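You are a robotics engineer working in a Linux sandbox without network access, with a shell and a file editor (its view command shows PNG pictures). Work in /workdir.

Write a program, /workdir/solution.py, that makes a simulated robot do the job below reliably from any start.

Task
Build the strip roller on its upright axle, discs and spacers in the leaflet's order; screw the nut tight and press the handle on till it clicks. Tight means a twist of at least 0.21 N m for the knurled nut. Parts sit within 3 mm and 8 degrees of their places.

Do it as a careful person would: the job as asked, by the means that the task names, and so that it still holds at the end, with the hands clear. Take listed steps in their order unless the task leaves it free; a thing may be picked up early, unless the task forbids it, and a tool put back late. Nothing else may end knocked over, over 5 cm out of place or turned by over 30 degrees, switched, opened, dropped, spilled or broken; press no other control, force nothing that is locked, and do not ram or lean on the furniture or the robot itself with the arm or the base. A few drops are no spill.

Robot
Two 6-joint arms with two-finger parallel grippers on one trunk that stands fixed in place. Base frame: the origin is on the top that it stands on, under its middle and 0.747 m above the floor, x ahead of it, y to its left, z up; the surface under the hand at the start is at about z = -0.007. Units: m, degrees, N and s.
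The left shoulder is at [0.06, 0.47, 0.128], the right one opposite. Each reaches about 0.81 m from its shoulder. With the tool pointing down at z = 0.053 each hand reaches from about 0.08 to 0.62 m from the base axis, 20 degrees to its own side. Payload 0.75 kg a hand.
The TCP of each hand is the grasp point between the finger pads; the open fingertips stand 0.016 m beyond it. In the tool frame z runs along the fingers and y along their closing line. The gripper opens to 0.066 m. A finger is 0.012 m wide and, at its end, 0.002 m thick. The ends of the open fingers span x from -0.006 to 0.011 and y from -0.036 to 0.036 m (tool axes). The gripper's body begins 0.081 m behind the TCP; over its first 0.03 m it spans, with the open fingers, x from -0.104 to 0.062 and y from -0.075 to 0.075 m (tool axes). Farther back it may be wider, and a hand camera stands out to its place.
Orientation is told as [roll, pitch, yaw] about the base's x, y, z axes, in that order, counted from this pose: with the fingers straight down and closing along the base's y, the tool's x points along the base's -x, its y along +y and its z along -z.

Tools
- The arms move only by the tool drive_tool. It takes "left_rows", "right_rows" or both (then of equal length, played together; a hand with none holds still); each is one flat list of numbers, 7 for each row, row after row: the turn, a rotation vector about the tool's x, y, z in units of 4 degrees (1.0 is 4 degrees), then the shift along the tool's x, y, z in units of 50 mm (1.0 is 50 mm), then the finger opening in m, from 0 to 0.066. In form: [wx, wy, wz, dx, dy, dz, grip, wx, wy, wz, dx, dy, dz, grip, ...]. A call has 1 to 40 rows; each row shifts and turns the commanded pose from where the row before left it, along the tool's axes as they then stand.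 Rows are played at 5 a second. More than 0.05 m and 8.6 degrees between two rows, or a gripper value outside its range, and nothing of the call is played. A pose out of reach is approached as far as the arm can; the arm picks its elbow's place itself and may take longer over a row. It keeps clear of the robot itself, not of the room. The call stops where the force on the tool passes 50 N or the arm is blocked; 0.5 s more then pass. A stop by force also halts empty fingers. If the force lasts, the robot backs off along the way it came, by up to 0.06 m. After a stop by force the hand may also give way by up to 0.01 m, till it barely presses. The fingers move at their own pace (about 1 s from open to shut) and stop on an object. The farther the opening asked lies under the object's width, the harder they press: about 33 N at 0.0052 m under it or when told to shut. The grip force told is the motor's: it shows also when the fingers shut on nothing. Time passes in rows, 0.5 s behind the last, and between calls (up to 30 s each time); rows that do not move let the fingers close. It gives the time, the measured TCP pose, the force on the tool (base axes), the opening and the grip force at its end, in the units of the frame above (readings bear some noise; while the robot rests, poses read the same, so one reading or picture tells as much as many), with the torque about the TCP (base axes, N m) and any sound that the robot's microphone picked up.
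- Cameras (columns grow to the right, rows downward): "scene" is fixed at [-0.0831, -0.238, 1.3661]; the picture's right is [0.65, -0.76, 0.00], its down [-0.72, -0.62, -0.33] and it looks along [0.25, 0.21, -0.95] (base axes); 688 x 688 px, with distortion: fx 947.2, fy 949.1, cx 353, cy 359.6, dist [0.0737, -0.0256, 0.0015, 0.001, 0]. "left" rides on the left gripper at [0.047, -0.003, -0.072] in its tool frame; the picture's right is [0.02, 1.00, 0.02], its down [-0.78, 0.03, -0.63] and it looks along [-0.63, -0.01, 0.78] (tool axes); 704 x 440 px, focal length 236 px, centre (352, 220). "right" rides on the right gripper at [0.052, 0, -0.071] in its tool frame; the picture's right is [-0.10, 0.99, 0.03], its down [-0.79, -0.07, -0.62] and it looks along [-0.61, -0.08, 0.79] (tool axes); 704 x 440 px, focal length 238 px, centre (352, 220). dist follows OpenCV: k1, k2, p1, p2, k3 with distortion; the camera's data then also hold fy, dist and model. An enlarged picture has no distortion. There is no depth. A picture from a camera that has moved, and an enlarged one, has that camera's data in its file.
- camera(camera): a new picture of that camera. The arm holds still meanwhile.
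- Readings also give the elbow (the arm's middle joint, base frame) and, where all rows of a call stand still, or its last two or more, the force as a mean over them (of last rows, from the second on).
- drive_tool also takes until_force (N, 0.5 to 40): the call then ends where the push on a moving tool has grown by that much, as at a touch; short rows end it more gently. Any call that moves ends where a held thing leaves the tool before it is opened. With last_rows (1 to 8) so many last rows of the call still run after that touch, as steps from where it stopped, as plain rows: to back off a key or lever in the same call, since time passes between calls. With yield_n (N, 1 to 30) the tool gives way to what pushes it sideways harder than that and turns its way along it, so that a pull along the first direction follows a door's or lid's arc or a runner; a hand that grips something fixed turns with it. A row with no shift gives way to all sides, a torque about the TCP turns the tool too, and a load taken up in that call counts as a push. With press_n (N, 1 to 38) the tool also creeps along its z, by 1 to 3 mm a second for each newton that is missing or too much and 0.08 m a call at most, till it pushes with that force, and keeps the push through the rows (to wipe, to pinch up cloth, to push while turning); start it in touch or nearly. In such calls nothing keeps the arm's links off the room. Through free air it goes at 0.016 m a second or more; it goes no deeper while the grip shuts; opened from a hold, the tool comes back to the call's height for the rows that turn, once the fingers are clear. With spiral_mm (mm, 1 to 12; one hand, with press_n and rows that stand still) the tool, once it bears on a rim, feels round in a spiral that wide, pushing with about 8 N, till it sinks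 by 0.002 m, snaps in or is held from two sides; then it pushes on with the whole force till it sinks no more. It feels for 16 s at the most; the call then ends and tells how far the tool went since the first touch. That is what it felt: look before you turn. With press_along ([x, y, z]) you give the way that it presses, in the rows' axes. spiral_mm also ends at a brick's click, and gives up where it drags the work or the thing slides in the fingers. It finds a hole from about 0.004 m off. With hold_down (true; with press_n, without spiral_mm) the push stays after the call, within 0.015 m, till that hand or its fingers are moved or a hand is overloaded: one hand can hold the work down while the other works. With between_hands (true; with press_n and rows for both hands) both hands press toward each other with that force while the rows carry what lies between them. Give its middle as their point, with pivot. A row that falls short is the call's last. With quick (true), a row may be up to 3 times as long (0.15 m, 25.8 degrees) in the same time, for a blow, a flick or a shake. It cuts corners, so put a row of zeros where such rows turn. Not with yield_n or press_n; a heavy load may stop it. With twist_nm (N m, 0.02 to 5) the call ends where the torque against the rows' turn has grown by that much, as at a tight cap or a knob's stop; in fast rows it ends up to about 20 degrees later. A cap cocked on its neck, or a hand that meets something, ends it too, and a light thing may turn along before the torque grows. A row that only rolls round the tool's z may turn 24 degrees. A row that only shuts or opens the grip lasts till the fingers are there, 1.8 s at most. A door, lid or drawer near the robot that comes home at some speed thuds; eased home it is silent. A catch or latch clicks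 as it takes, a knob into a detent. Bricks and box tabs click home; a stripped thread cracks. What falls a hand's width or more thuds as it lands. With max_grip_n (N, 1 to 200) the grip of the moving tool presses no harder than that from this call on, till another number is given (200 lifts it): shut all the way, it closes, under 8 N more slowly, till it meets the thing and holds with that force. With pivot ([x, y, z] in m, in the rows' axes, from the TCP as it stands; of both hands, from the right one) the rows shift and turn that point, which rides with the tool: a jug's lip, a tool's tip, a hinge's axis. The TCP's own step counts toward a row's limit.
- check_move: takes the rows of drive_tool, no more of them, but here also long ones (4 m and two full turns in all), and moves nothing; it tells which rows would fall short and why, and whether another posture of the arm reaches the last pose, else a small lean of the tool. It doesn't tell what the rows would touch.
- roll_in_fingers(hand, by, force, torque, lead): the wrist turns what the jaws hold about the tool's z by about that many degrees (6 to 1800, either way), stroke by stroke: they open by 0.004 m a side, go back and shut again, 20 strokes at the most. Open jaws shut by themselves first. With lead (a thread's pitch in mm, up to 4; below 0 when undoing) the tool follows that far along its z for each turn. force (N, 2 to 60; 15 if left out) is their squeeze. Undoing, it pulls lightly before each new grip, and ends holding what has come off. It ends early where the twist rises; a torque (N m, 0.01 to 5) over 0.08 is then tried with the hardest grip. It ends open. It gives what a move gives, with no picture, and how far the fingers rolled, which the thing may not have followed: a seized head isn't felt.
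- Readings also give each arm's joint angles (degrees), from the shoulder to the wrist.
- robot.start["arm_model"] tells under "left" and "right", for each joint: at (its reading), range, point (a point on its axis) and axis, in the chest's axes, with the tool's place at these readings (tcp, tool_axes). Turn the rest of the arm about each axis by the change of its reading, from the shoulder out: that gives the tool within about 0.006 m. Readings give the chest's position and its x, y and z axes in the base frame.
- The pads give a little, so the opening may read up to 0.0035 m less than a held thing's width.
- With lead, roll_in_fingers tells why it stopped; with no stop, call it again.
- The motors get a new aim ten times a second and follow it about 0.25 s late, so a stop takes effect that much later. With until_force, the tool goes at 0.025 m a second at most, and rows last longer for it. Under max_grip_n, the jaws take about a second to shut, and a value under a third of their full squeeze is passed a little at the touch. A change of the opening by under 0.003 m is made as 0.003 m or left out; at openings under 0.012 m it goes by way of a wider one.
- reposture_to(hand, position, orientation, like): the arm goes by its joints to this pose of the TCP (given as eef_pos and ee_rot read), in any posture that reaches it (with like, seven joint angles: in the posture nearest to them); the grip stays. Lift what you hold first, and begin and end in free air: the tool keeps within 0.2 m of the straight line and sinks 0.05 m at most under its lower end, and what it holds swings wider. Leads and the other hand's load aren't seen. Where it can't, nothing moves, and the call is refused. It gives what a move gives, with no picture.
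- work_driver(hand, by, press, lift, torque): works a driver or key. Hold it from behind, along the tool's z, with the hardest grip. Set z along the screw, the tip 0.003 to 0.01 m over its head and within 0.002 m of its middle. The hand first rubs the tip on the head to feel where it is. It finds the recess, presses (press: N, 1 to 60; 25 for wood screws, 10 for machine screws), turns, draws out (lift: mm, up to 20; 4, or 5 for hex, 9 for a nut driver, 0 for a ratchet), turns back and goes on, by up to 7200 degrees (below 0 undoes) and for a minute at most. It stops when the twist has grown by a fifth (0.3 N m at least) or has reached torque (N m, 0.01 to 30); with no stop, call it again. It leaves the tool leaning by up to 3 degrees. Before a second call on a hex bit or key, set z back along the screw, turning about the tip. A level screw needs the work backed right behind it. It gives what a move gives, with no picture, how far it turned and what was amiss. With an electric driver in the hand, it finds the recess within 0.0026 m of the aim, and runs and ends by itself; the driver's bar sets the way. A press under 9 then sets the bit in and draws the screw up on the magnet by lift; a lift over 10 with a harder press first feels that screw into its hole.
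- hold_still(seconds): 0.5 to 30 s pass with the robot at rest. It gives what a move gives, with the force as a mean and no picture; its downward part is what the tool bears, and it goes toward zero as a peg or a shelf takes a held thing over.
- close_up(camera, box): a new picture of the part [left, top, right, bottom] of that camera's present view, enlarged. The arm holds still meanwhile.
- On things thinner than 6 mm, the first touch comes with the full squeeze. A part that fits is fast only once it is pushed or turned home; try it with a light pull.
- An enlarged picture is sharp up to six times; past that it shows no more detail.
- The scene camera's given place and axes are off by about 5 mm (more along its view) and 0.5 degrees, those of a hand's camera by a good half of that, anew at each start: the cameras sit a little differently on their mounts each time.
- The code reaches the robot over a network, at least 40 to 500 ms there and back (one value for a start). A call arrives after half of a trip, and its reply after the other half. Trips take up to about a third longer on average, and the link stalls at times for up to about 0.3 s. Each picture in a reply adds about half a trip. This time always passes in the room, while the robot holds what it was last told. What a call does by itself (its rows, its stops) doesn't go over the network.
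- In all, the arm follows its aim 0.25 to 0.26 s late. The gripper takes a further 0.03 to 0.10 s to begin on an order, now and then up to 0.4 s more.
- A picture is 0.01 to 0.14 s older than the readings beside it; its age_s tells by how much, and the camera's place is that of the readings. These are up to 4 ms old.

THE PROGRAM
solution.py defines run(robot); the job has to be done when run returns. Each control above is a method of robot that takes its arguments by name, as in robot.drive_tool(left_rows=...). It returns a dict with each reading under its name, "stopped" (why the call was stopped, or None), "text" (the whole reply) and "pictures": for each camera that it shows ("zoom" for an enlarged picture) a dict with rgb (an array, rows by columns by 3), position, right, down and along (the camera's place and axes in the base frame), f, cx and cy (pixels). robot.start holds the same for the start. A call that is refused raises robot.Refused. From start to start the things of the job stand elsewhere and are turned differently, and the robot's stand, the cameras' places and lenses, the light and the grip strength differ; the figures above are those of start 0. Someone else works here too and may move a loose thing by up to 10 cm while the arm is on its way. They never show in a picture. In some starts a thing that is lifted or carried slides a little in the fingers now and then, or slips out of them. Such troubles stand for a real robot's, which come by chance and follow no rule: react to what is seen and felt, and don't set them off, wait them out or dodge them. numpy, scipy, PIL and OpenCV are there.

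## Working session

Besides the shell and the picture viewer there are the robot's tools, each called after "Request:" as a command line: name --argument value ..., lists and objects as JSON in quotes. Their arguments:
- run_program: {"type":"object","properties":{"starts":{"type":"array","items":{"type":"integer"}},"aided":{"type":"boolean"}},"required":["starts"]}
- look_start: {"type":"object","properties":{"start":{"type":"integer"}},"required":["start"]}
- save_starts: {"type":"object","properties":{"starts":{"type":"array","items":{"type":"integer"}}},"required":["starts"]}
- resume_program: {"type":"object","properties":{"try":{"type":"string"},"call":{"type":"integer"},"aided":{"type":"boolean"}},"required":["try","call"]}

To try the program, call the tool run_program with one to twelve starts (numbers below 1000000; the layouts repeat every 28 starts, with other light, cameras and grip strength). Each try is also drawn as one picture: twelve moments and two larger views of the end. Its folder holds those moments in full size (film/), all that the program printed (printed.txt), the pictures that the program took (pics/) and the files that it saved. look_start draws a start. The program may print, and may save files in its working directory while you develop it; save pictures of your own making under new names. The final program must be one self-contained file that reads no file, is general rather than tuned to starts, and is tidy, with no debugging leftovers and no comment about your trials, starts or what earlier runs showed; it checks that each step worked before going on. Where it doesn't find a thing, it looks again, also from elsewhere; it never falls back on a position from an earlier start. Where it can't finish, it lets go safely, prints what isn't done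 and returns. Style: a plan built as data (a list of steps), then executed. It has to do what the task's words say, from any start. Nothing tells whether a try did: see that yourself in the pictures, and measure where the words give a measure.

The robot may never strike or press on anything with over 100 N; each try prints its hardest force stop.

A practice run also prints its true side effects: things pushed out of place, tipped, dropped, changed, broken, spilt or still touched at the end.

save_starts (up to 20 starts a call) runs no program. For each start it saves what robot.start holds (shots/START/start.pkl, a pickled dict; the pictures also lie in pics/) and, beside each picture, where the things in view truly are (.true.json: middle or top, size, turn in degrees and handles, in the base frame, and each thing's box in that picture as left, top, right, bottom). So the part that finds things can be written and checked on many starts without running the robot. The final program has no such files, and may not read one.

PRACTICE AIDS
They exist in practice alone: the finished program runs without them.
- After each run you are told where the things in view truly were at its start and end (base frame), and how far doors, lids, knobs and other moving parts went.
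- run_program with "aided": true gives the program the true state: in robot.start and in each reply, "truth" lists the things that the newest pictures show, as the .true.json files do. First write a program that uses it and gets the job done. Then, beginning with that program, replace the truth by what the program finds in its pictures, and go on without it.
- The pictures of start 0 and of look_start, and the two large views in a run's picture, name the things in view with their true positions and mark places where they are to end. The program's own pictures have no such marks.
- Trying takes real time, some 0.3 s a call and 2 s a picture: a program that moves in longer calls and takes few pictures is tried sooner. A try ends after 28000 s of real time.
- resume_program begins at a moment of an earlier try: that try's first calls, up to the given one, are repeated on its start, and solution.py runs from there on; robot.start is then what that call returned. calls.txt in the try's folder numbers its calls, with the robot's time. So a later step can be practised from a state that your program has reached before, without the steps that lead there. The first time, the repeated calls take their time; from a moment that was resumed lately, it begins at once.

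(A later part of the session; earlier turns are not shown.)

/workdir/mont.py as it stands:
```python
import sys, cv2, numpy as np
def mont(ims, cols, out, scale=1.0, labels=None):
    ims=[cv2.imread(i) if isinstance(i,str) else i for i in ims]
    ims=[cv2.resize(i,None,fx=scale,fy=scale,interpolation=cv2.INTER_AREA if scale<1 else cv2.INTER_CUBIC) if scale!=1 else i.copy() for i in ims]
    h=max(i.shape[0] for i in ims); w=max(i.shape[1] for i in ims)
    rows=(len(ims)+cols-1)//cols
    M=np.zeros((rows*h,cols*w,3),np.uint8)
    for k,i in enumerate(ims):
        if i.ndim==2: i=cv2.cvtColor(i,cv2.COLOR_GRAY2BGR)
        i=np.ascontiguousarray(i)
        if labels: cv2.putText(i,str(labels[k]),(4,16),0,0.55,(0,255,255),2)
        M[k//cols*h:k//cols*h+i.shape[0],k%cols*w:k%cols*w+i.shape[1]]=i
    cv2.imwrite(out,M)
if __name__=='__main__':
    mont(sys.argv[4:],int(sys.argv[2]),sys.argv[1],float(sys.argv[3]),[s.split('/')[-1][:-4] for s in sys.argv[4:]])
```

View /workdir/runs/003_start2/pics/000_scene.png

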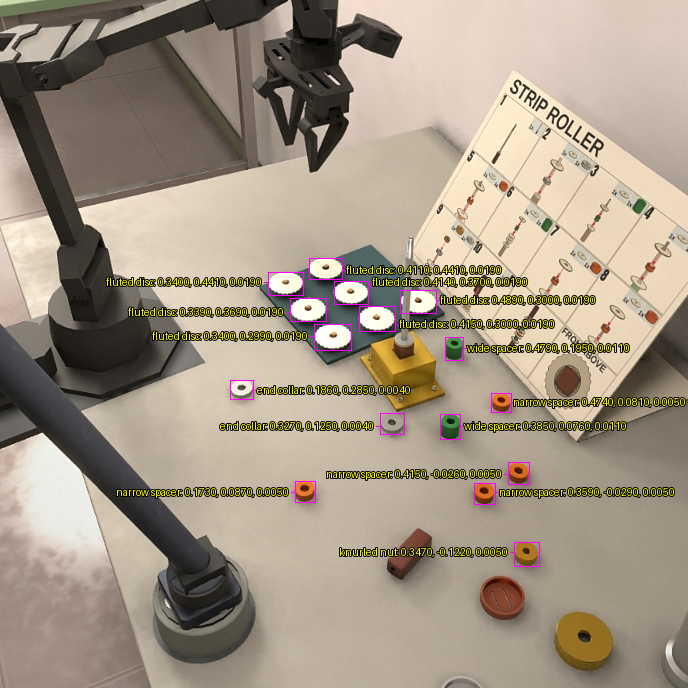

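```bash
cd /workdir && python3 -c "
from mont import *
r=list(range(12,28))
mont([f'shots/{i}/pics/000_scene.png' for i in r],4,f'v/m12.png',0.7,r)
"
cat > solution.py <<'E'
def run(robot):
    print(robot.start.keys())
    print(robot.start.get('truth'))
    print([a for a in dir(robot) if not a.startswith('_')])
    for box in ([400,60,688,440],[470,100,620,250],[560,170,688,298],[410,160,560,310],[480,240,640,400],[350,225,470,345],[350,310,470,430],[360,500,470,610],[470,490,580,600]):
        r=robot.close_up(camera='scene',box=box)
        print({k:(v if k!='rgb' else v.shape) for k,v in r['pictures']['zoom'].items()})
    print(r['text'])
    r=robot.close_up(camera='left',box=[200,0,504,200])
    print({k:(v if k!='rgb' else v.shape) for k,v in r['pictures']['zoom'].items()})
    r=robot.drive_tool(left_rows=[0,0,0,0,0,0,0.066])
    print(r['text'],r.keys(),r['pictures'].keys())
E
```

```text
(no output)
```

View /workdir/v/m12.png

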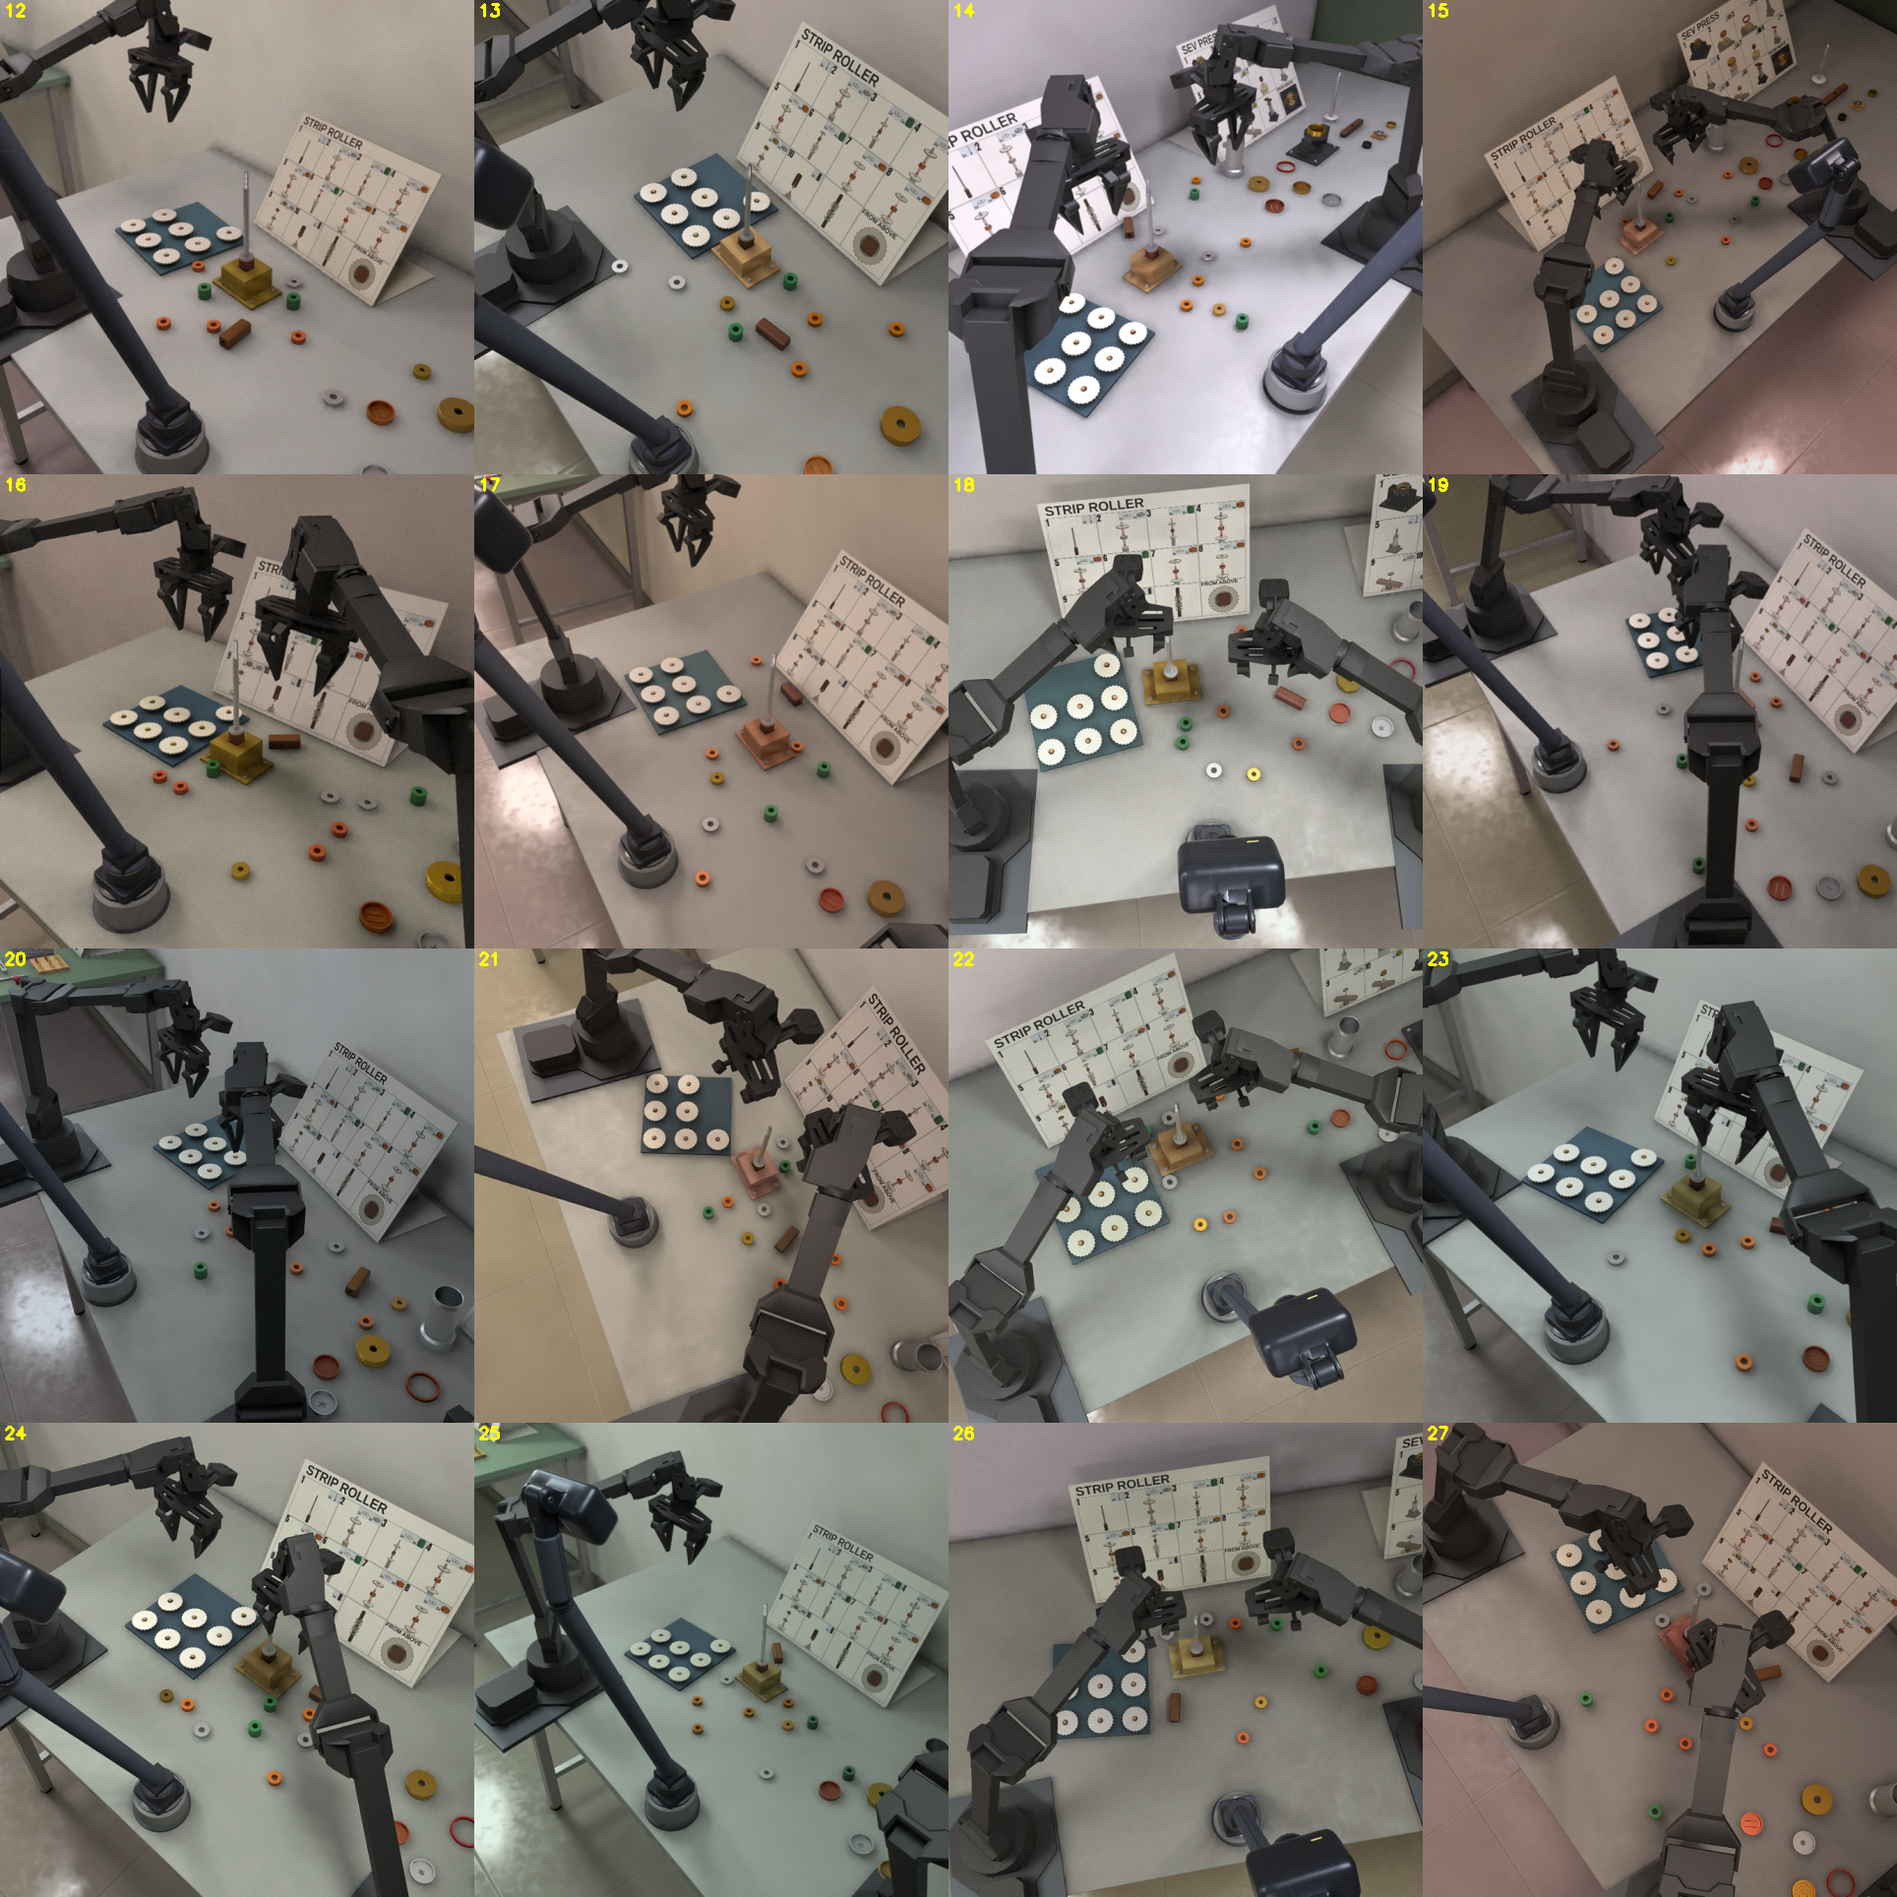

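Request:
run_program --starts '[2]' --aided true

```text
start 2: the program ran to its end; ended at 3 s after 11 calls; force stops 0; side effects: none; picture: runs/004_start2/film.png
truly, at the start (base frame, m): end collar middle [0.327, 0.125, 0.004], turned -78.0 degrees; fluted disc middle [0.34, 0.299, 0.019], turned 68.0 degrees; wide spacer middle [0.385, 0.076, 0.011], turned 49.0 degrees; fluted disc middle [0.339, 0.369, 0.019], turned 95.0 degrees; narrow spacer middle [0.474, 0.081, 0.005], turned -80.0 degrees; fluted disc middle [0.34, 0.441, 0.019], turned 59.0 degrees; narrow spacer middle [0.359, -0.029, 0.005], turned -150.0 degrees; fluted disc middle [0.415, 0.3, 0.019], turned -90.0 degrees; wide spacer middle [0.479, 0.195, 0.011], turned 81.0 degrees; fluted disc middle [0.414, 0.37, 0.019], turned -95.0 degrees; narrow spacer middle [0.415, -0.026, 0.005], turned -147.0 degrees; fluted disc middle [0.411, 0.441, 0.019], turned 95.0 degrees; narrow spacer middle [0.173, 0.087, 0.005], turned 161.0 degrees; fluted disc middle [0.489, 0.3, 0.019], turned -90.0 degrees; end collar middle [0.186, 0.285, 0.004], turned -2.0 degrees; knurled nut middle [0.347, -0.122, 0.005], turned -46.0 degrees
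truly, at the end (base frame, m): end collar middle [0.327, 0.125, 0.004], turned -78.0 degrees; fluted disc middle [0.34, 0.299, 0.019], turned 68.0 degrees; wide spacer middle [0.385, 0.076, 0.011], turned 49.0 degrees; fluted disc middle [0.339, 0.369, 0.019], turned 95.0 degrees; narrow spacer middle [0.474, 0.081, 0.005], turned -80.0 degrees; fluted disc middle [0.34, 0.441, 0.019], turned 59.0 degrees; narrow spacer middle [0.359, -0.029, 0.005], turned -150.0 degrees; fluted disc middle [0.415, 0.3, 0.019], turned -90.0 degrees; wide spacer middle [0.479, 0.195, 0.011], turned 81.0 degrees; fluted disc middle [0.414, 0.37, 0.019], turned -95.0 degrees; narrow spacer middle [0.415, -0.026, 0.005], turned -147.0 degrees; fluted disc middle [0.411, 0.441, 0.019], turned 95.0 degrees; narrow spacer middle [0.173, 0.087, 0.005], turned 161.0 degrees; fluted disc middle [0.489, 0.3, 0.019], turned -90.0 degrees; end collar middle [0.186, 0.285, 0.004], turned -2.0 degrees; knurled nut middle [0.347, -0.122, 0.005], turned -46.0 degrees
3909,  0.6357, -0.6657]), 'f': 5280.3, 'cx': -10.8, 'cy': 630.7, 'age_s': 0.129, 'rgb': (688, 688, 3)}
{'position': array([-0.1624, -0.5485,  0.9042]), 'right': array([ 0.8518, -0.5238,  0.    ]), 'down': array([-0.3487, -0.5671, -0.7462]), 'along': array([ 0.3909,  0.6357, -0.6657]), 'f': 5283.9, 'cx': -11.2, 'cy': 143.9, 'age_s': 0.122, 'rgb': (688, 688, 3)}
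{'position': array([-0.1624, -0.5485,  0.9042]), 'right': array([ 0.8518, -0.5238,  0.    ]), 'down': array([-0.3487, -0.5671, -0.7462]), 'along': array([ 0.3909,  0.6357, -0.6657]), 'f': 5773.5, 'cx': -74.0, 'cy': -1025.3, 'age_s': 0.115, 'rgb': (688, 688, 3)}
{'position': array([-0.1624, -0.5485,  0.9042]), 'right': array([ 0.8518, -0.5238,  0.    ]), 'down': array([-0.3487, -0.5671, -0.7462]), 'along': array([ 0.3909,  0.6357, -0.6657]), 'f': 5794.7, 'cx': -760.7, 'cy': -964.8, 'age_s': 0.109, 'rgb': (688, 688, 3)}
6.30 times; it has an f, cx and cy of its own
{'position': array([0.2484, 0.2913, 0.4151]), 'right': array([-0.0724,  0.9938, -0.0834]), 'down': array([0.7954, 0.1079, 0.5964]), 'along': array([ 0.6018, -0.0232, -0.7983]), 'f': 483.3, 'cx': 352.0, 'cy': 484.0, 'age_s': 0.043, 'rgb': (440, 704, 3)}
clock: 3.4
left_eef_pos: [0.2999, 0.2932, 0.3412]
left_ee_rot: [0.5, 0.8, 0.0]
left_contact_force: [0.4, 0.9, -0.5]
left_mean force: [0.09, 0.31, -0.26]
left_wrist_torque: [-0.08, 0.06, -0.01]
left_width: 0.066
left_grip_force: 0.1
left_joint angles: [36.3, -7.2, 0.0, 76.2, 0.1, 112.0, 36.3]
left_elbow: [0.0769, 0.4569, 0.4331]
right_eef_pos: [0.3001, -0.4692, 0.3237]
right_ee_rot: [-0.1, 1.0, 0.0]
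right_contact_force: [-2.1, 0.4, -2.5]
right_mean force: [-2.14, 1.01, -1.98]
right_wrist_torque: [-0.08, -0.08, -0.02]
right_width: 0.066
right_grip_force: 0.1
right_joint angles: [0.3, -19.1, 0.0, 91.1, -0.1, 109.0, 0.2]
right_elbow: [0.018, -0.47, 0.431]
left joints allow a turn about the tool's z of: [210.0, -130.0]
chest position: [-0.0, 0.0001, 0.128]
chest axes: [[1.0, 0.0, 0.0], [0.0, 1.0, 0.0], [0.0, 0.0, 1.0]] dict_keys(['stopped', 'text', 'clock', 'left_eef_pos', 'left_ee_rot', 'left_contact_force', 'left_mean force', 'left_wrist_torque', 'left_width', 'left_grip_force', 'left_joint angles', 'left_elbow', 'right_eef_pos', 'right_ee_rot', 'right_contact_force', 'right_mean force', 'right_wrist_torque', 'right_width', 'right_grip_force', 'right_joint angles', 'right_elbow', "left joints allow a turn about the tool's z of", 'chest position', 'chest axes', 'truth', 'pictures']) dict_keys([])
```

```bash
cd /workdir && ls -R runs/004_start2 | head -60; head -c 1200 runs/004_start2/printed.txt; grep -n "^\['" runs/004_start2/printed.txt; cat runs/004_start2/calls.txt; python3 mont.py v/a.png 3 0.9 $(ls runs/004_start2/pics/*zoom*.png | head -9)
```

```text
runs/004_start2:
calls.txt
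film
film.png
pics
printed.txt
solution.py

runs/004_start2/film:
00_0s.png
01_0s.png
02_0s.png
03_0s.png
04_0s.png
05_0s.png
06_3s.png
07_3s.png
08_3s.png
09_3s.png
10_3s.png
11_3s.png

runs/004_start2/pics:
000_left.json
000_left.png
000_right.json
000_right.png
000_scene.json
000_scene.png
001_zoom.json
001_zoom.png
002_zoom.json
002_zoom.png
003_zoom.json
003_zoom.png
004_zoom.json
004_zoom.png
005_zoom.json
005_zoom.png
006_zoom.json
006_zoom.png
007_zoom.json
007_zoom.png
008_zoom.json
008_zoom.png
009_zoom.json
009_zoom.png
010_zoom.json
010_zoom.png
dict_keys(['stopped', 'text', 'clock', 'left_eef_pos', 'left_ee_rot', 'left_contact_force', 'left_wrist_torque', 'left_width', 'left_grip_force', 'left_joint angles', 'left_elbow', 'right_eef_pos', 'right_ee_rot', 'right_contact_force', 'right_wrist_torque', 'right_width', 'right_grip_force', 'right_joint angles', 'right_elbow', 'chest position', 'chest axes', 'truth', 'pictures', 'arm_model'])
[{'name': 'end collar', 'centre': [0.327, 0.125, 0.004], 'size': [0.03, 0.03, 0.008], 'yaw': -78.0, 'tilt': 0, 'foot_top_z': [0.0, 0.007]}, {'name': 'fluted disc', 'centre': [0.34, 0.299, 0.019], 'size': [0.052, 0.052, 0.005], 'yaw': 68.0, 'tilt': 0, 'foot_top_z': [0.017, 0.021]}, {'name': 'wide spacer', 'centre': [0.385, 0.076, 0.011], 'size': [0.024, 0.024, 0.023], 'yaw': 49.0, 'tilt': 0, 'foot_top_z': [0.0, 0.022]}, {'name': 'fluted disc', 'centre': [0.339, 0.369, 0.019], 'size': [0.052, 0.052, 0.005], 'yaw': 95.0, 'tilt': 0, 'foot_top_z': [0.017, 0.021]}, {'name': 'narrow spacer', 'centre': [0.474, 0.081, 0.005], 'size': [0.024, 0.024, 0.011], 'yaw': -80.0, 'tilt': 0, 'foot_top_z': [0.0, 0.011]}, {'name': 'fluted disc', 'centre': [0.34, 0.441, 0.019], 'size': [0.052, 0.052, 0.005], 'yaw'3:['Refused', 'start']
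1 0.1 s close_up
2 0.4 s close_up
3 0.6 s close_up
4 0.9 s close_up
5 1.1 s close_up
6 1.4 s close_up
7 1.6 s close_up
8 1.9 s close_up
9 2.2 s close_up
10 2.4 s close_up
11 3.4 s drive_tool
```

View /workdir/v/a.png

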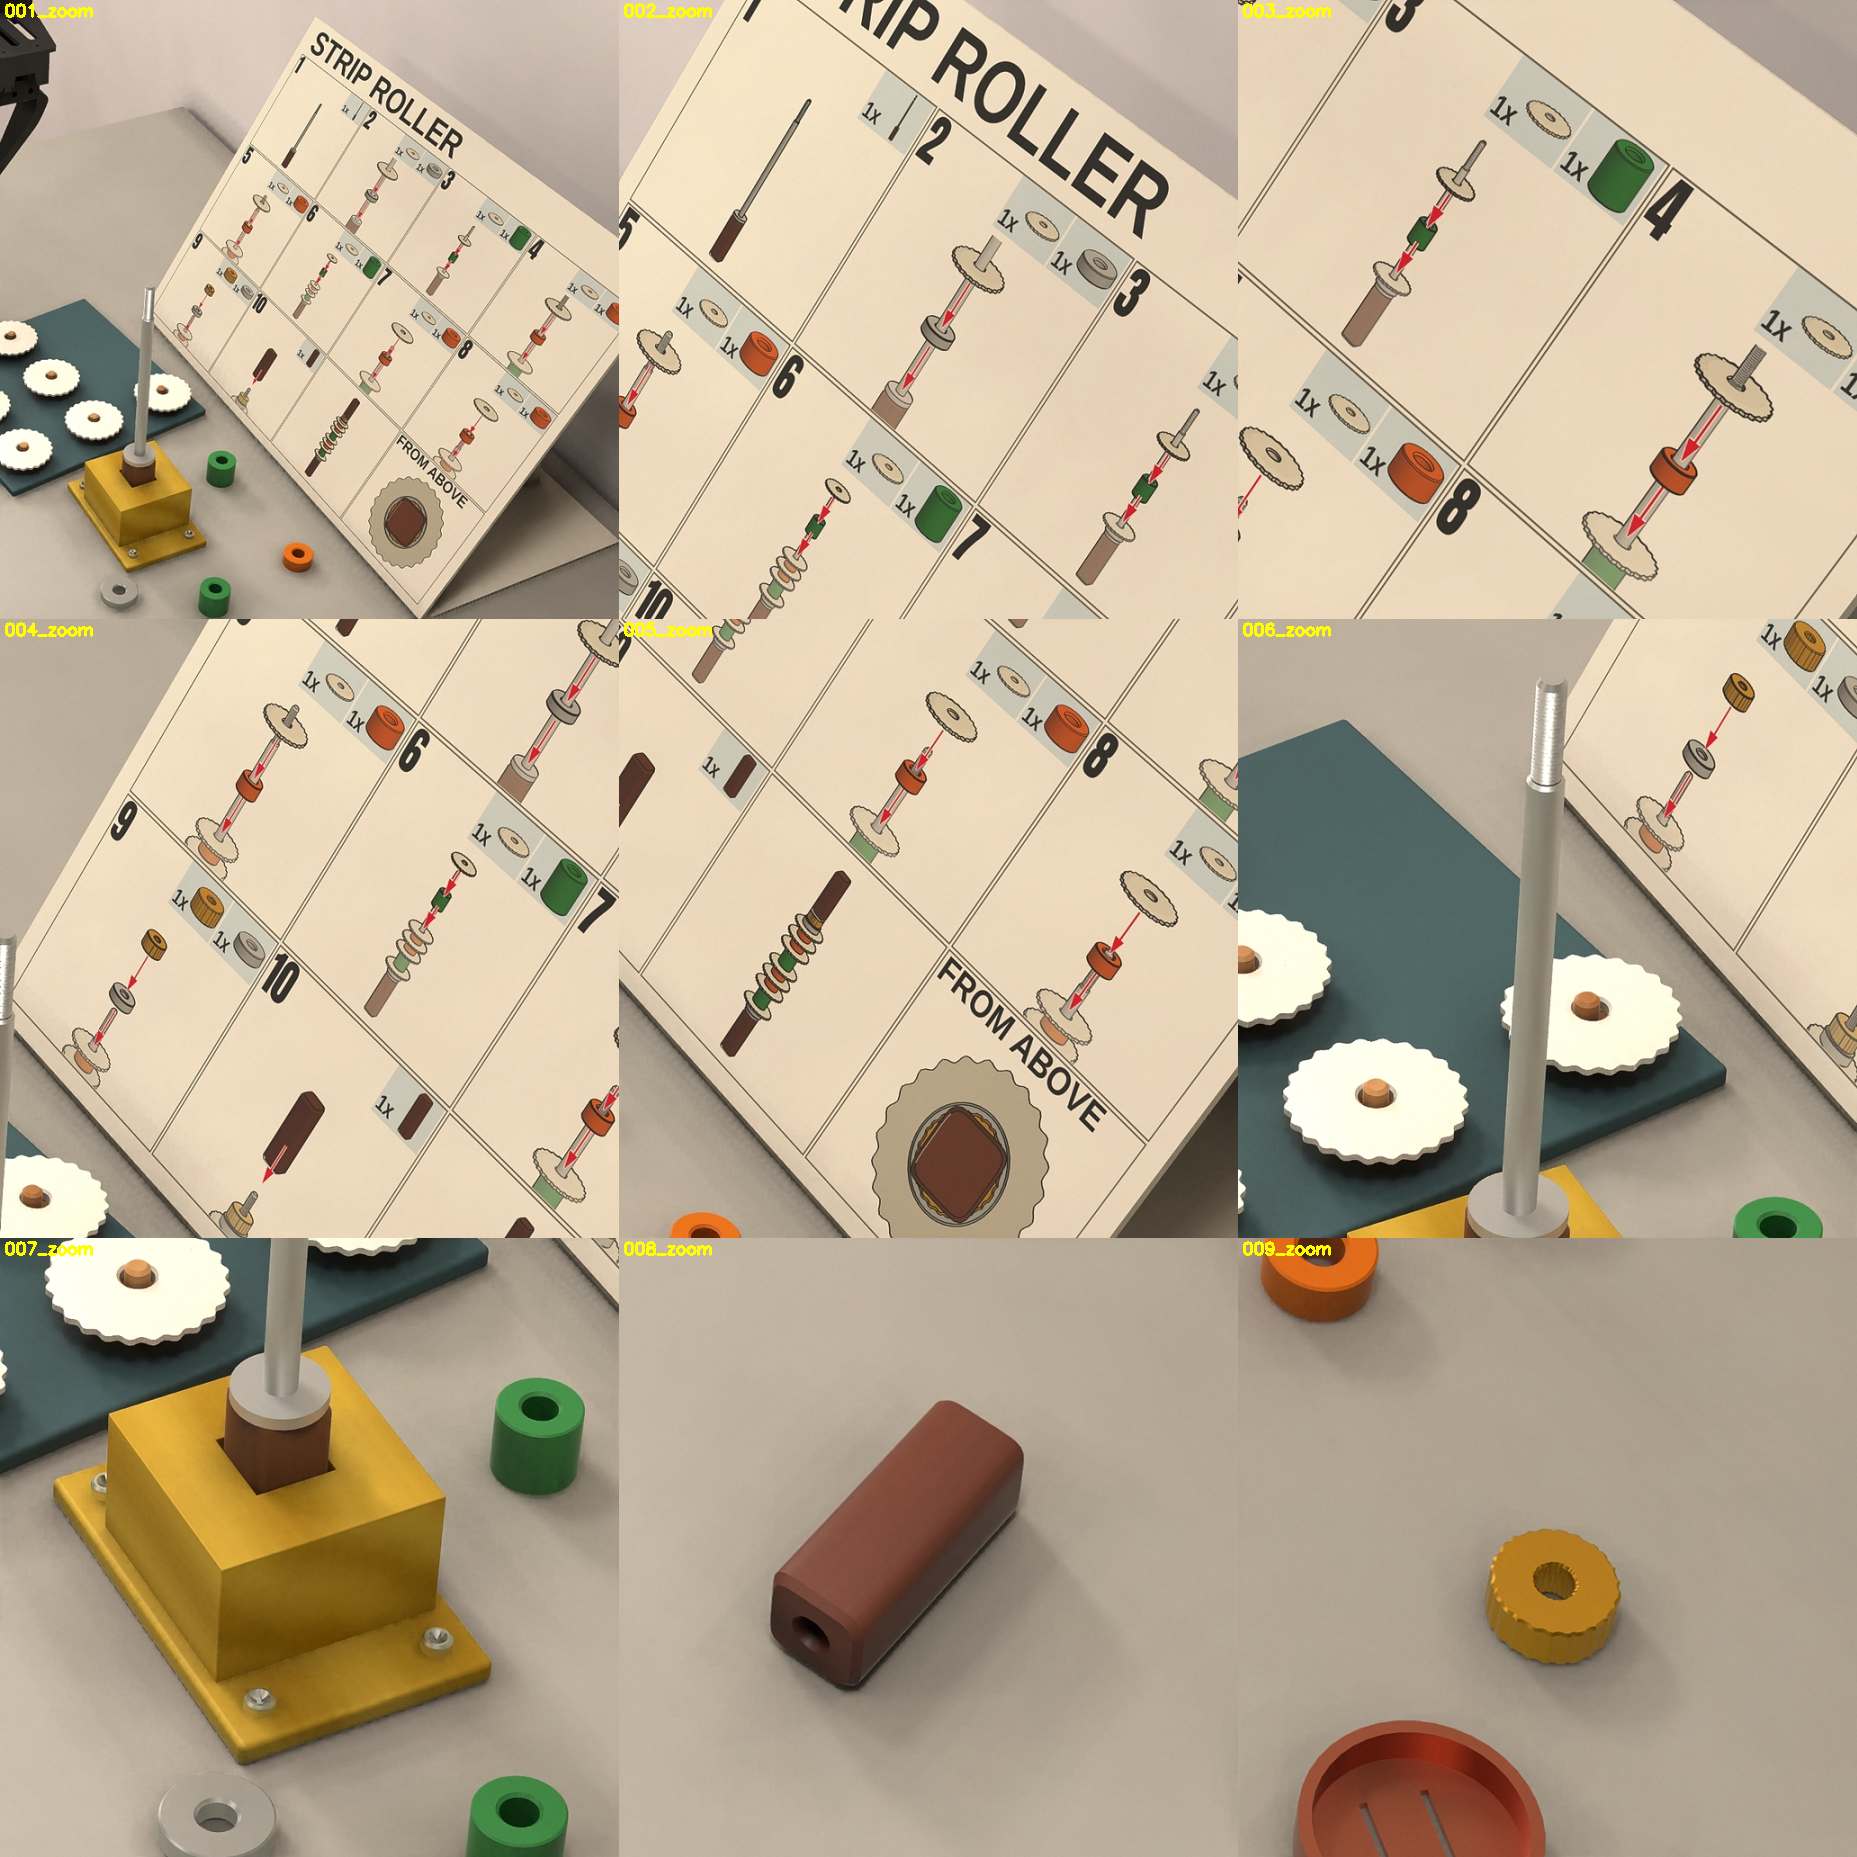

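```bash
cd /workdir && cat > pnp0.py <<'E'
import json,pickle,numpy as np
from scipy.optimize import least_squares
from scipy.spatial.transform import Rotation as Ro
np.set_printoptions(precision=1,suppress=True,linewidth=200)
th=np.linspace(0,2*np.pi,60)
def pnp(p,things):
    R0=np.array([p['right'],p['down'],p['along']]).T; c0=np.array(p['position'])
    H,W=p['rgb'].shape[:2]
    T=[t for t in things if 'box' in t and t['box'][0]>1 and t['box'][1]>1 and t['box'][2]<W-2 and t['box'][3]<H-2 and t['tilt']<5]
    if len(T)<4: return None
    P=[np.vstack([np.c_[t['centre'][0]+t['size'][0]/2*np.cos(th),t['centre'][1]+t['size'][0]/2*np.sin(th),0*th+z] for z in t['foot_top_z']]) for t in T]
    P=np.array(P);B=np.array([t['box'] for t in T])
    def res(x):
        R=Ro.from_rotvec(x[:3]).as_matrix()@R0
        q=(P-c0-x[3:])@R
        u=q[...,:2]/q[...,2:]*p['f']+[p['cx'],p['cy']]
        return (np.c_[u.min(1),u.max(1)]-B).ravel()
    r=least_squares(res,np.zeros(6),loss='soft_l1'); r=least_squares(res,r.x,loss='cauchy')
    return r.x,np.median(abs(r.fun)),len(T)
if __name__=='__main__':
  for i in range(28):
    s=pickle.load(open(f'shots/{i}/start.pkl','rb'))
    o=f'{i:2d}'
    for h in('left','right'):
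        p=s['pictures'][h]
        r=pnp(p,json.load(open(f'shots/{i}/pics/000_{h}.true.json'))['things'])
        if r is None: continue
        x=r[0]; tcp=np.array(s[h+'_eef_pos'])
        dt=p['position']+x[3:]+Ro.from_rotvec(x[:3]).apply(tcp-p['position'])-tcp
        o+=f' | {h[0]} rot {np.degrees(x[:3])} cam {x[3:]*1e3} tcp {dt*1e3} {r[1]:.1f} {r[2]}'
    print(o)
E
python3 pnp0.py
```

```text
 0 | l rot [ 1.2  3.1 -0.8] cam [6.3 8.1 1.5] tcp [ 2.3  9.1 -0.7] 0.2 11 | r rot [-3.7 -7.3 -1.2] cam [ -2.3  10.7 -14.8] tcp [ 6.2  5.2 -7.6] 0.3 9
 1 | l rot [0.9 2.  8.5] cam [ 4.8 -7.7  4.3] tcp [1.  0.3 2.9] 0.4 5 | r rot [-1.7 -0.9 -1. ] cam [-10.    6.3   7.8] tcp [-9.   3.4  8.6] 0.3 4
 2 | l rot [-0.8  0.9 -3.8] cam [-4.   3.7 -2.9] tcp [-5.1 -0.8 -3.7] 0.2 13
 3 | l rot [0.2 1.5 1.7] cam [-4.8 -1.1  3.3] tcp [-7.   0.5  2.1] 0.3 12 | r rot [-1.9  0.6  2.2] cam [ 7.2 -4.5  3.9] tcp [ 6.5 -5.1  3.4] 0.3 9
 4 | l rot [-2.2  1.   1.3] cam [-3.  -1.7  2.6] tcp [-4.4 -3.4  1.5] 0.3 15 | r rot [-0.6  1.2  3.3] cam [ 4.3 -1.4  3.7] tcp [3.1 0.6 2.7] 0.3 10
 5 | l rot [-3.4  2.7  2.3] cam [-0.6  2.9  2.8] tcp [-4.4  0.4  0.1] 0.4 13 | r rot [-6.3 -4.2  3.7] cam [ 1.1 -0.2  0.8] tcp [ 6.2 -4.7  4.4] 0.3 6
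 6 | l rot [-1.2 -0.5 -0.9] cam [-4.7 -0.6  0.2] tcp [-4.  -2.9  0.6] 0.2 15 | r rot [-4.  -3.4 -2.8] cam [ 3.6  9.8 -7.4] tcp [ 7.1  2.6 -3.7] 0.3 8
 7 | l rot [-1.6 -0.3  1.8] cam [-4.7 -3.2  4. ] tcp [-4.3 -3.7  4.3] 0.4 12 | r rot [ 1.7 -0.3 -0.8] cam [-1.5  4.7 -0.2] tcp [-1.2  6.3 -0.2] 0.3 13
 8 | l rot [-1.7 -3.1 -3.2] cam [-5.  -2.4 -3.2] tcp [-0.5 -7.6 -0.6] 0.4 13 | r rot [-2.   1.2  0.7] cam [6.8 1.9 3.7] tcp [5.4 0.  2.9] 0.3 10
 9 | l rot [-1.1  0.4 -2.7] cam [-0.4 -0.3  3.2] tcp [-1.  -3.6  3. ] 0.3 9 | r rot [ 1.5 -3.3 -0.8] cam [-1.3  6.9 -1.6] tcp [2.9 8.1 1.2] 0.2 10
10 | l rot [2.5 2.4 1.2] cam [6.6 4.9 7.1] tcp [3.5 9.1 5.2] 0.4 9 | r rot [-1.9 -0.7  2.9] cam [-0.5 -3.1  2.3] tcp [ 0.5 -3.1  3. ] 0.4 7
11 | l rot [-2.7  1.9 -0.2] cam [-4.  -0.3  1. ] tcp [-6.4 -4.1 -0.9] 0.3 14 | r rot [-0.8 -0.2  1.1] cam [8.1 2.5 0.5] tcp [8.3 2.5 0.7] 0.3 6
12 | l rot [ 0.1  1.2 -1.6] cam [-0.   1.   0.2] tcp [-1.4 -0.3 -0.8] 0.3 12
13 | l rot [ 1.3 -0.4 -2.4] cam [-6.4  2.  -1.4] tcp [-5.6  1.7 -0.9] 0.2 12
14 | l rot [-1.7  2.9 -0.6] cam [-1.8  4.7  4.2] tcp [-5.3  2.1  1.5] 0.3 14 | r rot [-0.4 -0.5  1.5] cam [-4.   2.4  3.5] tcp [-3.3  3.3  3.9] 0.4 13
15 | l rot [-1.2  1.3  1.5] cam [-4.4  1.3 -0.3] tcp [-6.   1.  -1.4] 0.3 6 | r rot [-1.7 -1.1 -3.4] cam [ 6.9  9.8 -5.5] tcp [ 7.7  5.  -4.5] 0.3 6
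16 | l rot [-0.8 -2.4 -1.4] cam [-2.3 -2.7 -2.7] tcp [ 0.7 -4.9 -0.7] 0.3 15 | r rot [1.8 2.7 1.3] cam [-0.8 -6.7  4.8] tcp [-4.3 -3.3  2.7] 0.3 13
17 | l rot [-1.1 -0.2 -3.7] cam [ 0.5  4.6 -2.3] tcp [ 0.7  0.3 -2.1] 0.3 8
18 | l rot [-2.5  0.7 -1. ] cam [-2.2  0.7  2.6] tcp [-3.1 -3.2  1.7] 0.2 9 | r rot [-0.  -1.  -1.2] cam [-2.7  3.3  4.9] tcp [-1.3  2.2  5.9] 0.3 11
19 | l rot [ 3.7 -2.9  1.2] cam [ 1.4 -6.2 -8.8] tcp [ 4.6 -0.7 -5.5] 0.3 11 | r rot [-0.2  1.9 -1.7] cam [ 5. -4.  6.] tcp [ 2.6 -5.7  4.3] 0.3 11
20 | l rot [-0.2 -0.6  1.5] cam [-6.5 -2.4  1.2] tcp [-5.9 -1.5  1.6] 0.3 12 | r rot [ 0.4  1.  -1.4] cam [2.8 3.3 2.4] tcp [1.5 2.7 1.5] 0.3 12
21 | l rot [ 0.8 -0.7  2.1] cam [ 0.8 -1.2  1.1] tcp [1.6 1.7 1.8] 0.4 8 | r rot [-1.   0.7  2.8] cam [ 1.7 -3.5  1.8] tcp [ 1.2 -2.6  1.4] 0.3 8
22 | l rot [-0.6  0.7  3.7] cam [-0.1 -1.9  2.5] tcp [-1.6  0.7  1.8] 0.3 14 | r rot [-0.6 -2.   2.5] cam [-1.8  0.4 -1.9] tcp [0.7 2.  0. ] 0.3 8
23 | l rot [ 1.7  1.7 -0.4] cam [-2.8  5.4  4.1] tcp [-5.   7.3  2.8] 0.4 7 | r rot [-0.7  1.6  3.4] cam [ 3.8 -5.8  5. ] tcp [ 1.7 -3.9  3.7] 0.4 12
24 | l rot [ 0.6  2.2 -2. ] cam [7.  6.5 3.6] tcp [4.2 5.6 1.8] 0.3 6 | r rot [-0.4  3.2 -0.1] cam [  5.7 -11.4   7.8] tcp [  1.7 -12.    5. ] 0.4 12
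25 | l rot [ 2.6 -4.1  1.1] cam [-6.  -3.2 -6.2] tcp [-0.9  1.  -2.3] 0.3 13 | r rot [ 3.2 -1.8  0.2] cam [-4.6  2.2  3.6] tcp [-2.3  6.5  5.4] 0.4 8
26 | l rot [ 1.5 -1.8  2. ] cam [ 0.1 -4.2 -3.7] tcp [ 2.  -0.7 -1.9] 0.3 12 | r rot [-1.3 -3.9 -0.1] cam [-0.8  7.1 -2.2] tcp [4.1 5.4 1.4] 0.3 9
27 | l rot [-1.   2.5 -1.9] cam [0.8 8.6 0.3] tcp [-2.4  5.5 -1.9] 0.3 14 | r rot [-0.4 -0.4  2. ] cam [-0.7 -1.1  2.6] tcp [ 0.1 -0.   3. ] 0.3 13
```

```bash
cd /workdir && cat > lib0.py <<'E'
import pickle, time
import numpy as np
from scipy.spatial.transform import Rotation as Ro
DOWN=np.diag([-1.,1,-1])
def rot(v): return Ro.from_rotvec(v).as_matrix()
def rv(R): return Ro.from_matrix(R).as_rotvec()
def att(yaw,lean): return rot([0,0,np.radians(yaw)])@rot([0,-np.radians(lean),0])@DOWN
def pose(r,h): return np.array(r[h+'_eef_pos']),Ro.from_euler('xyz',r[h+'_ee_rot'],degrees=True).as_matrix()@DOWN
def rows_between(p0,R0,p1,R1,g,step=0.03,ang=7):
    w=rv(R0.T@R1); n=int(max(1,np.ceil(np.linalg.norm(p1-p0)/step),np.ceil(np.degrees(np.linalg.norm(w))/ang)))
    out=[]
    for i in range(n):
        R=R0@rot(w*i/n)
        out+=[*np.degrees(w/n)/4,*(R.T@(p1-p0)/n/0.05),g]
    return [float(x) for x in out]
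E
cp lib0.py solution.py; cat >> solution.py <<'E'
def run(robot):
    np.set_printoptions(precision=1,suppress=True,linewidth=200)
    log=[]
    r=robot.start
    rng=np.random.default_rng(1)
    p,R=pose(r,'right')
    r=robot.drive_tool(right_rows=rows_between(p,R,np.array([0.25,-0.3,0.3]),att(40,0),0.066))
    h='left'
    pc,Rc=pose(r,h)
    for k in range(36):
        az=rng.uniform(-70,-20); rad=rng.uniform(0.25,0.42); z=rng.uniform(0.12,0.25)
        lean=rng.choice([0,20,45]); yaw=az+rng.uniform(-50,50)
        if lean==45: z=rng.uniform(0.07,0.12); rad=rng.uniform(0.25,0.3); yaw=az+rng.uniform(-20,20)
        p1=np.array([0.06+rad*np.cos(np.radians(az)),0.47+rad*np.sin(np.radians(az)),z]); R1=att(yaw,lean)
        t=time.time()
        r=robot.drive_tool(left_rows=rows_between(pc,Rc,p1,R1,0.066))
        t1=time.time()
        pc,Rc=p1,R1
        p,R=pose(r,h)
        c=robot.camera(camera=h)
        p2,R2=pose(c,h)
        print(k,p1*1e3,round(yaw),lean,'err',(p-p1)*1e3,np.degrees(rv(R@R1.T)),'later',(p2-p)*1e3,r['stopped'],r['left_contact_force'],r['left_joint angles'],round(t1-t,2),round(time.time()-t1,2))
        log.append(c)
    print(c['text']); print(c['truth'][:2])
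    pickle.dump((robot.start,log),open('log.pkl','wb'))
E
```

```text
(no output)
```

Request:
run_program --starts '[0]' --aided true

```text
start 0: the program crashed; ended at 5 s after 3 calls; force stops 0; side effects: none; picture: runs/005_start0/film.png
truly, at the start (base frame, m): end collar middle [0.306, -0.065, -0.003], turned 25.0 degrees; fluted disc middle [0.249, 0.217, 0.014], turned 71.0 degrees; wide spacer middle [0.467, -0.253, 0.005], turned 122.0 degrees; fluted disc middle [0.263, 0.29, 0.014], turned -88.0 degrees; narrow spacer middle [0.446, 0.097, -0.001], turned 154.0 degrees; fluted disc middle [0.279, 0.368, 0.014], turned -89.0 degrees; narrow spacer middle [0.45, -0.025, -0.001], turned 50.0 degrees; fluted disc middle [0.327, 0.2, 0.014], turned 87.0 degrees; wide spacer middle [0.252, -0.228, 0.005], turned -4.0 degrees; fluted disc middle [0.34, 0.274, 0.014], turned 99.0 degrees; narrow spacer middle [0.216, 0.061, -0.001], turned -140.0 degrees; fluted disc middle [0.355, 0.35, 0.014], turned -86.0 degrees; narrow spacer middle [0.321, -0.25, -0.001], turned -95.0 degrees; fluted disc middle [0.404, 0.185, 0.014], turned 76.0 degrees; end collar middle [0.423, -0.194, -0.003], turned 82.0 degrees; knurled nut middle [0.128, -0.086, -0.002], turned 156.0 degrees
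truly, at the end (base frame, m): end collar middle [0.306, -0.065, -0.003], turned 25.0 degrees; fluted disc middle [0.249, 0.217, 0.014], turned 71.0 degrees; wide spacer middle [0.467, -0.253, 0.005], turned 122.0 degrees; fluted disc middle [0.263, 0.29, 0.014], turned -88.0 degrees; narrow spacer middle [0.446, 0.097, -0.001], turned 154.0 degrees; fluted disc middle [0.279, 0.368, 0.014], turned -89.0 degrees; narrow spacer middle [0.45, -0.025, -0.001], turned 50.0 degrees; fluted disc middle [0.327, 0.2, 0.014], turned 87.0 degrees; wide spacer middle [0.252, -0.228, 0.005], turned -4.0 degrees; fluted disc middle [0.34, 0.274, 0.014], turned 99.0 degrees; narrow spacer middle [0.216, 0.061, -0.001], turned -140.0 degrees; fluted disc middle [0.355, 0.35, 0.014], turned -86.0 degrees; narrow spacer middle [0.321, -0.25, -0.001], turned -95.0 degrees; fluted disc middle [0.404, 0.185, 0.014], turned 76.0 degrees; end collar middle [0.423, -0.194, -0.003], turned 82.0 degrees; knurled nut middle [0.128, -0.086, -0.002], turned 156.0 degrees
Traceback (most recent call last):
  File "solution.py", line 36, in run
    p2,R2=pose(c,h)
          ~~~~^^^^^
  File "solution.py", line 8, in pose
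    def pose(r,h): return np.array(r[h+'_eef_pos']),Ro.from_euler('xyz',r[h+'_ee_rot'],degrees=True).as_matrix()@DOWN
                                   ~^^^^^^^^^^^^^^
KeyError: 'left_eef_pos'
```

```bash
cd /workdir && sed -i "s/p2,R2=pose(c,h)/p2=p/; s/log.append(c)/log.append((r,c,p1,R1))/" solution.py
```

```text
(no output)
```

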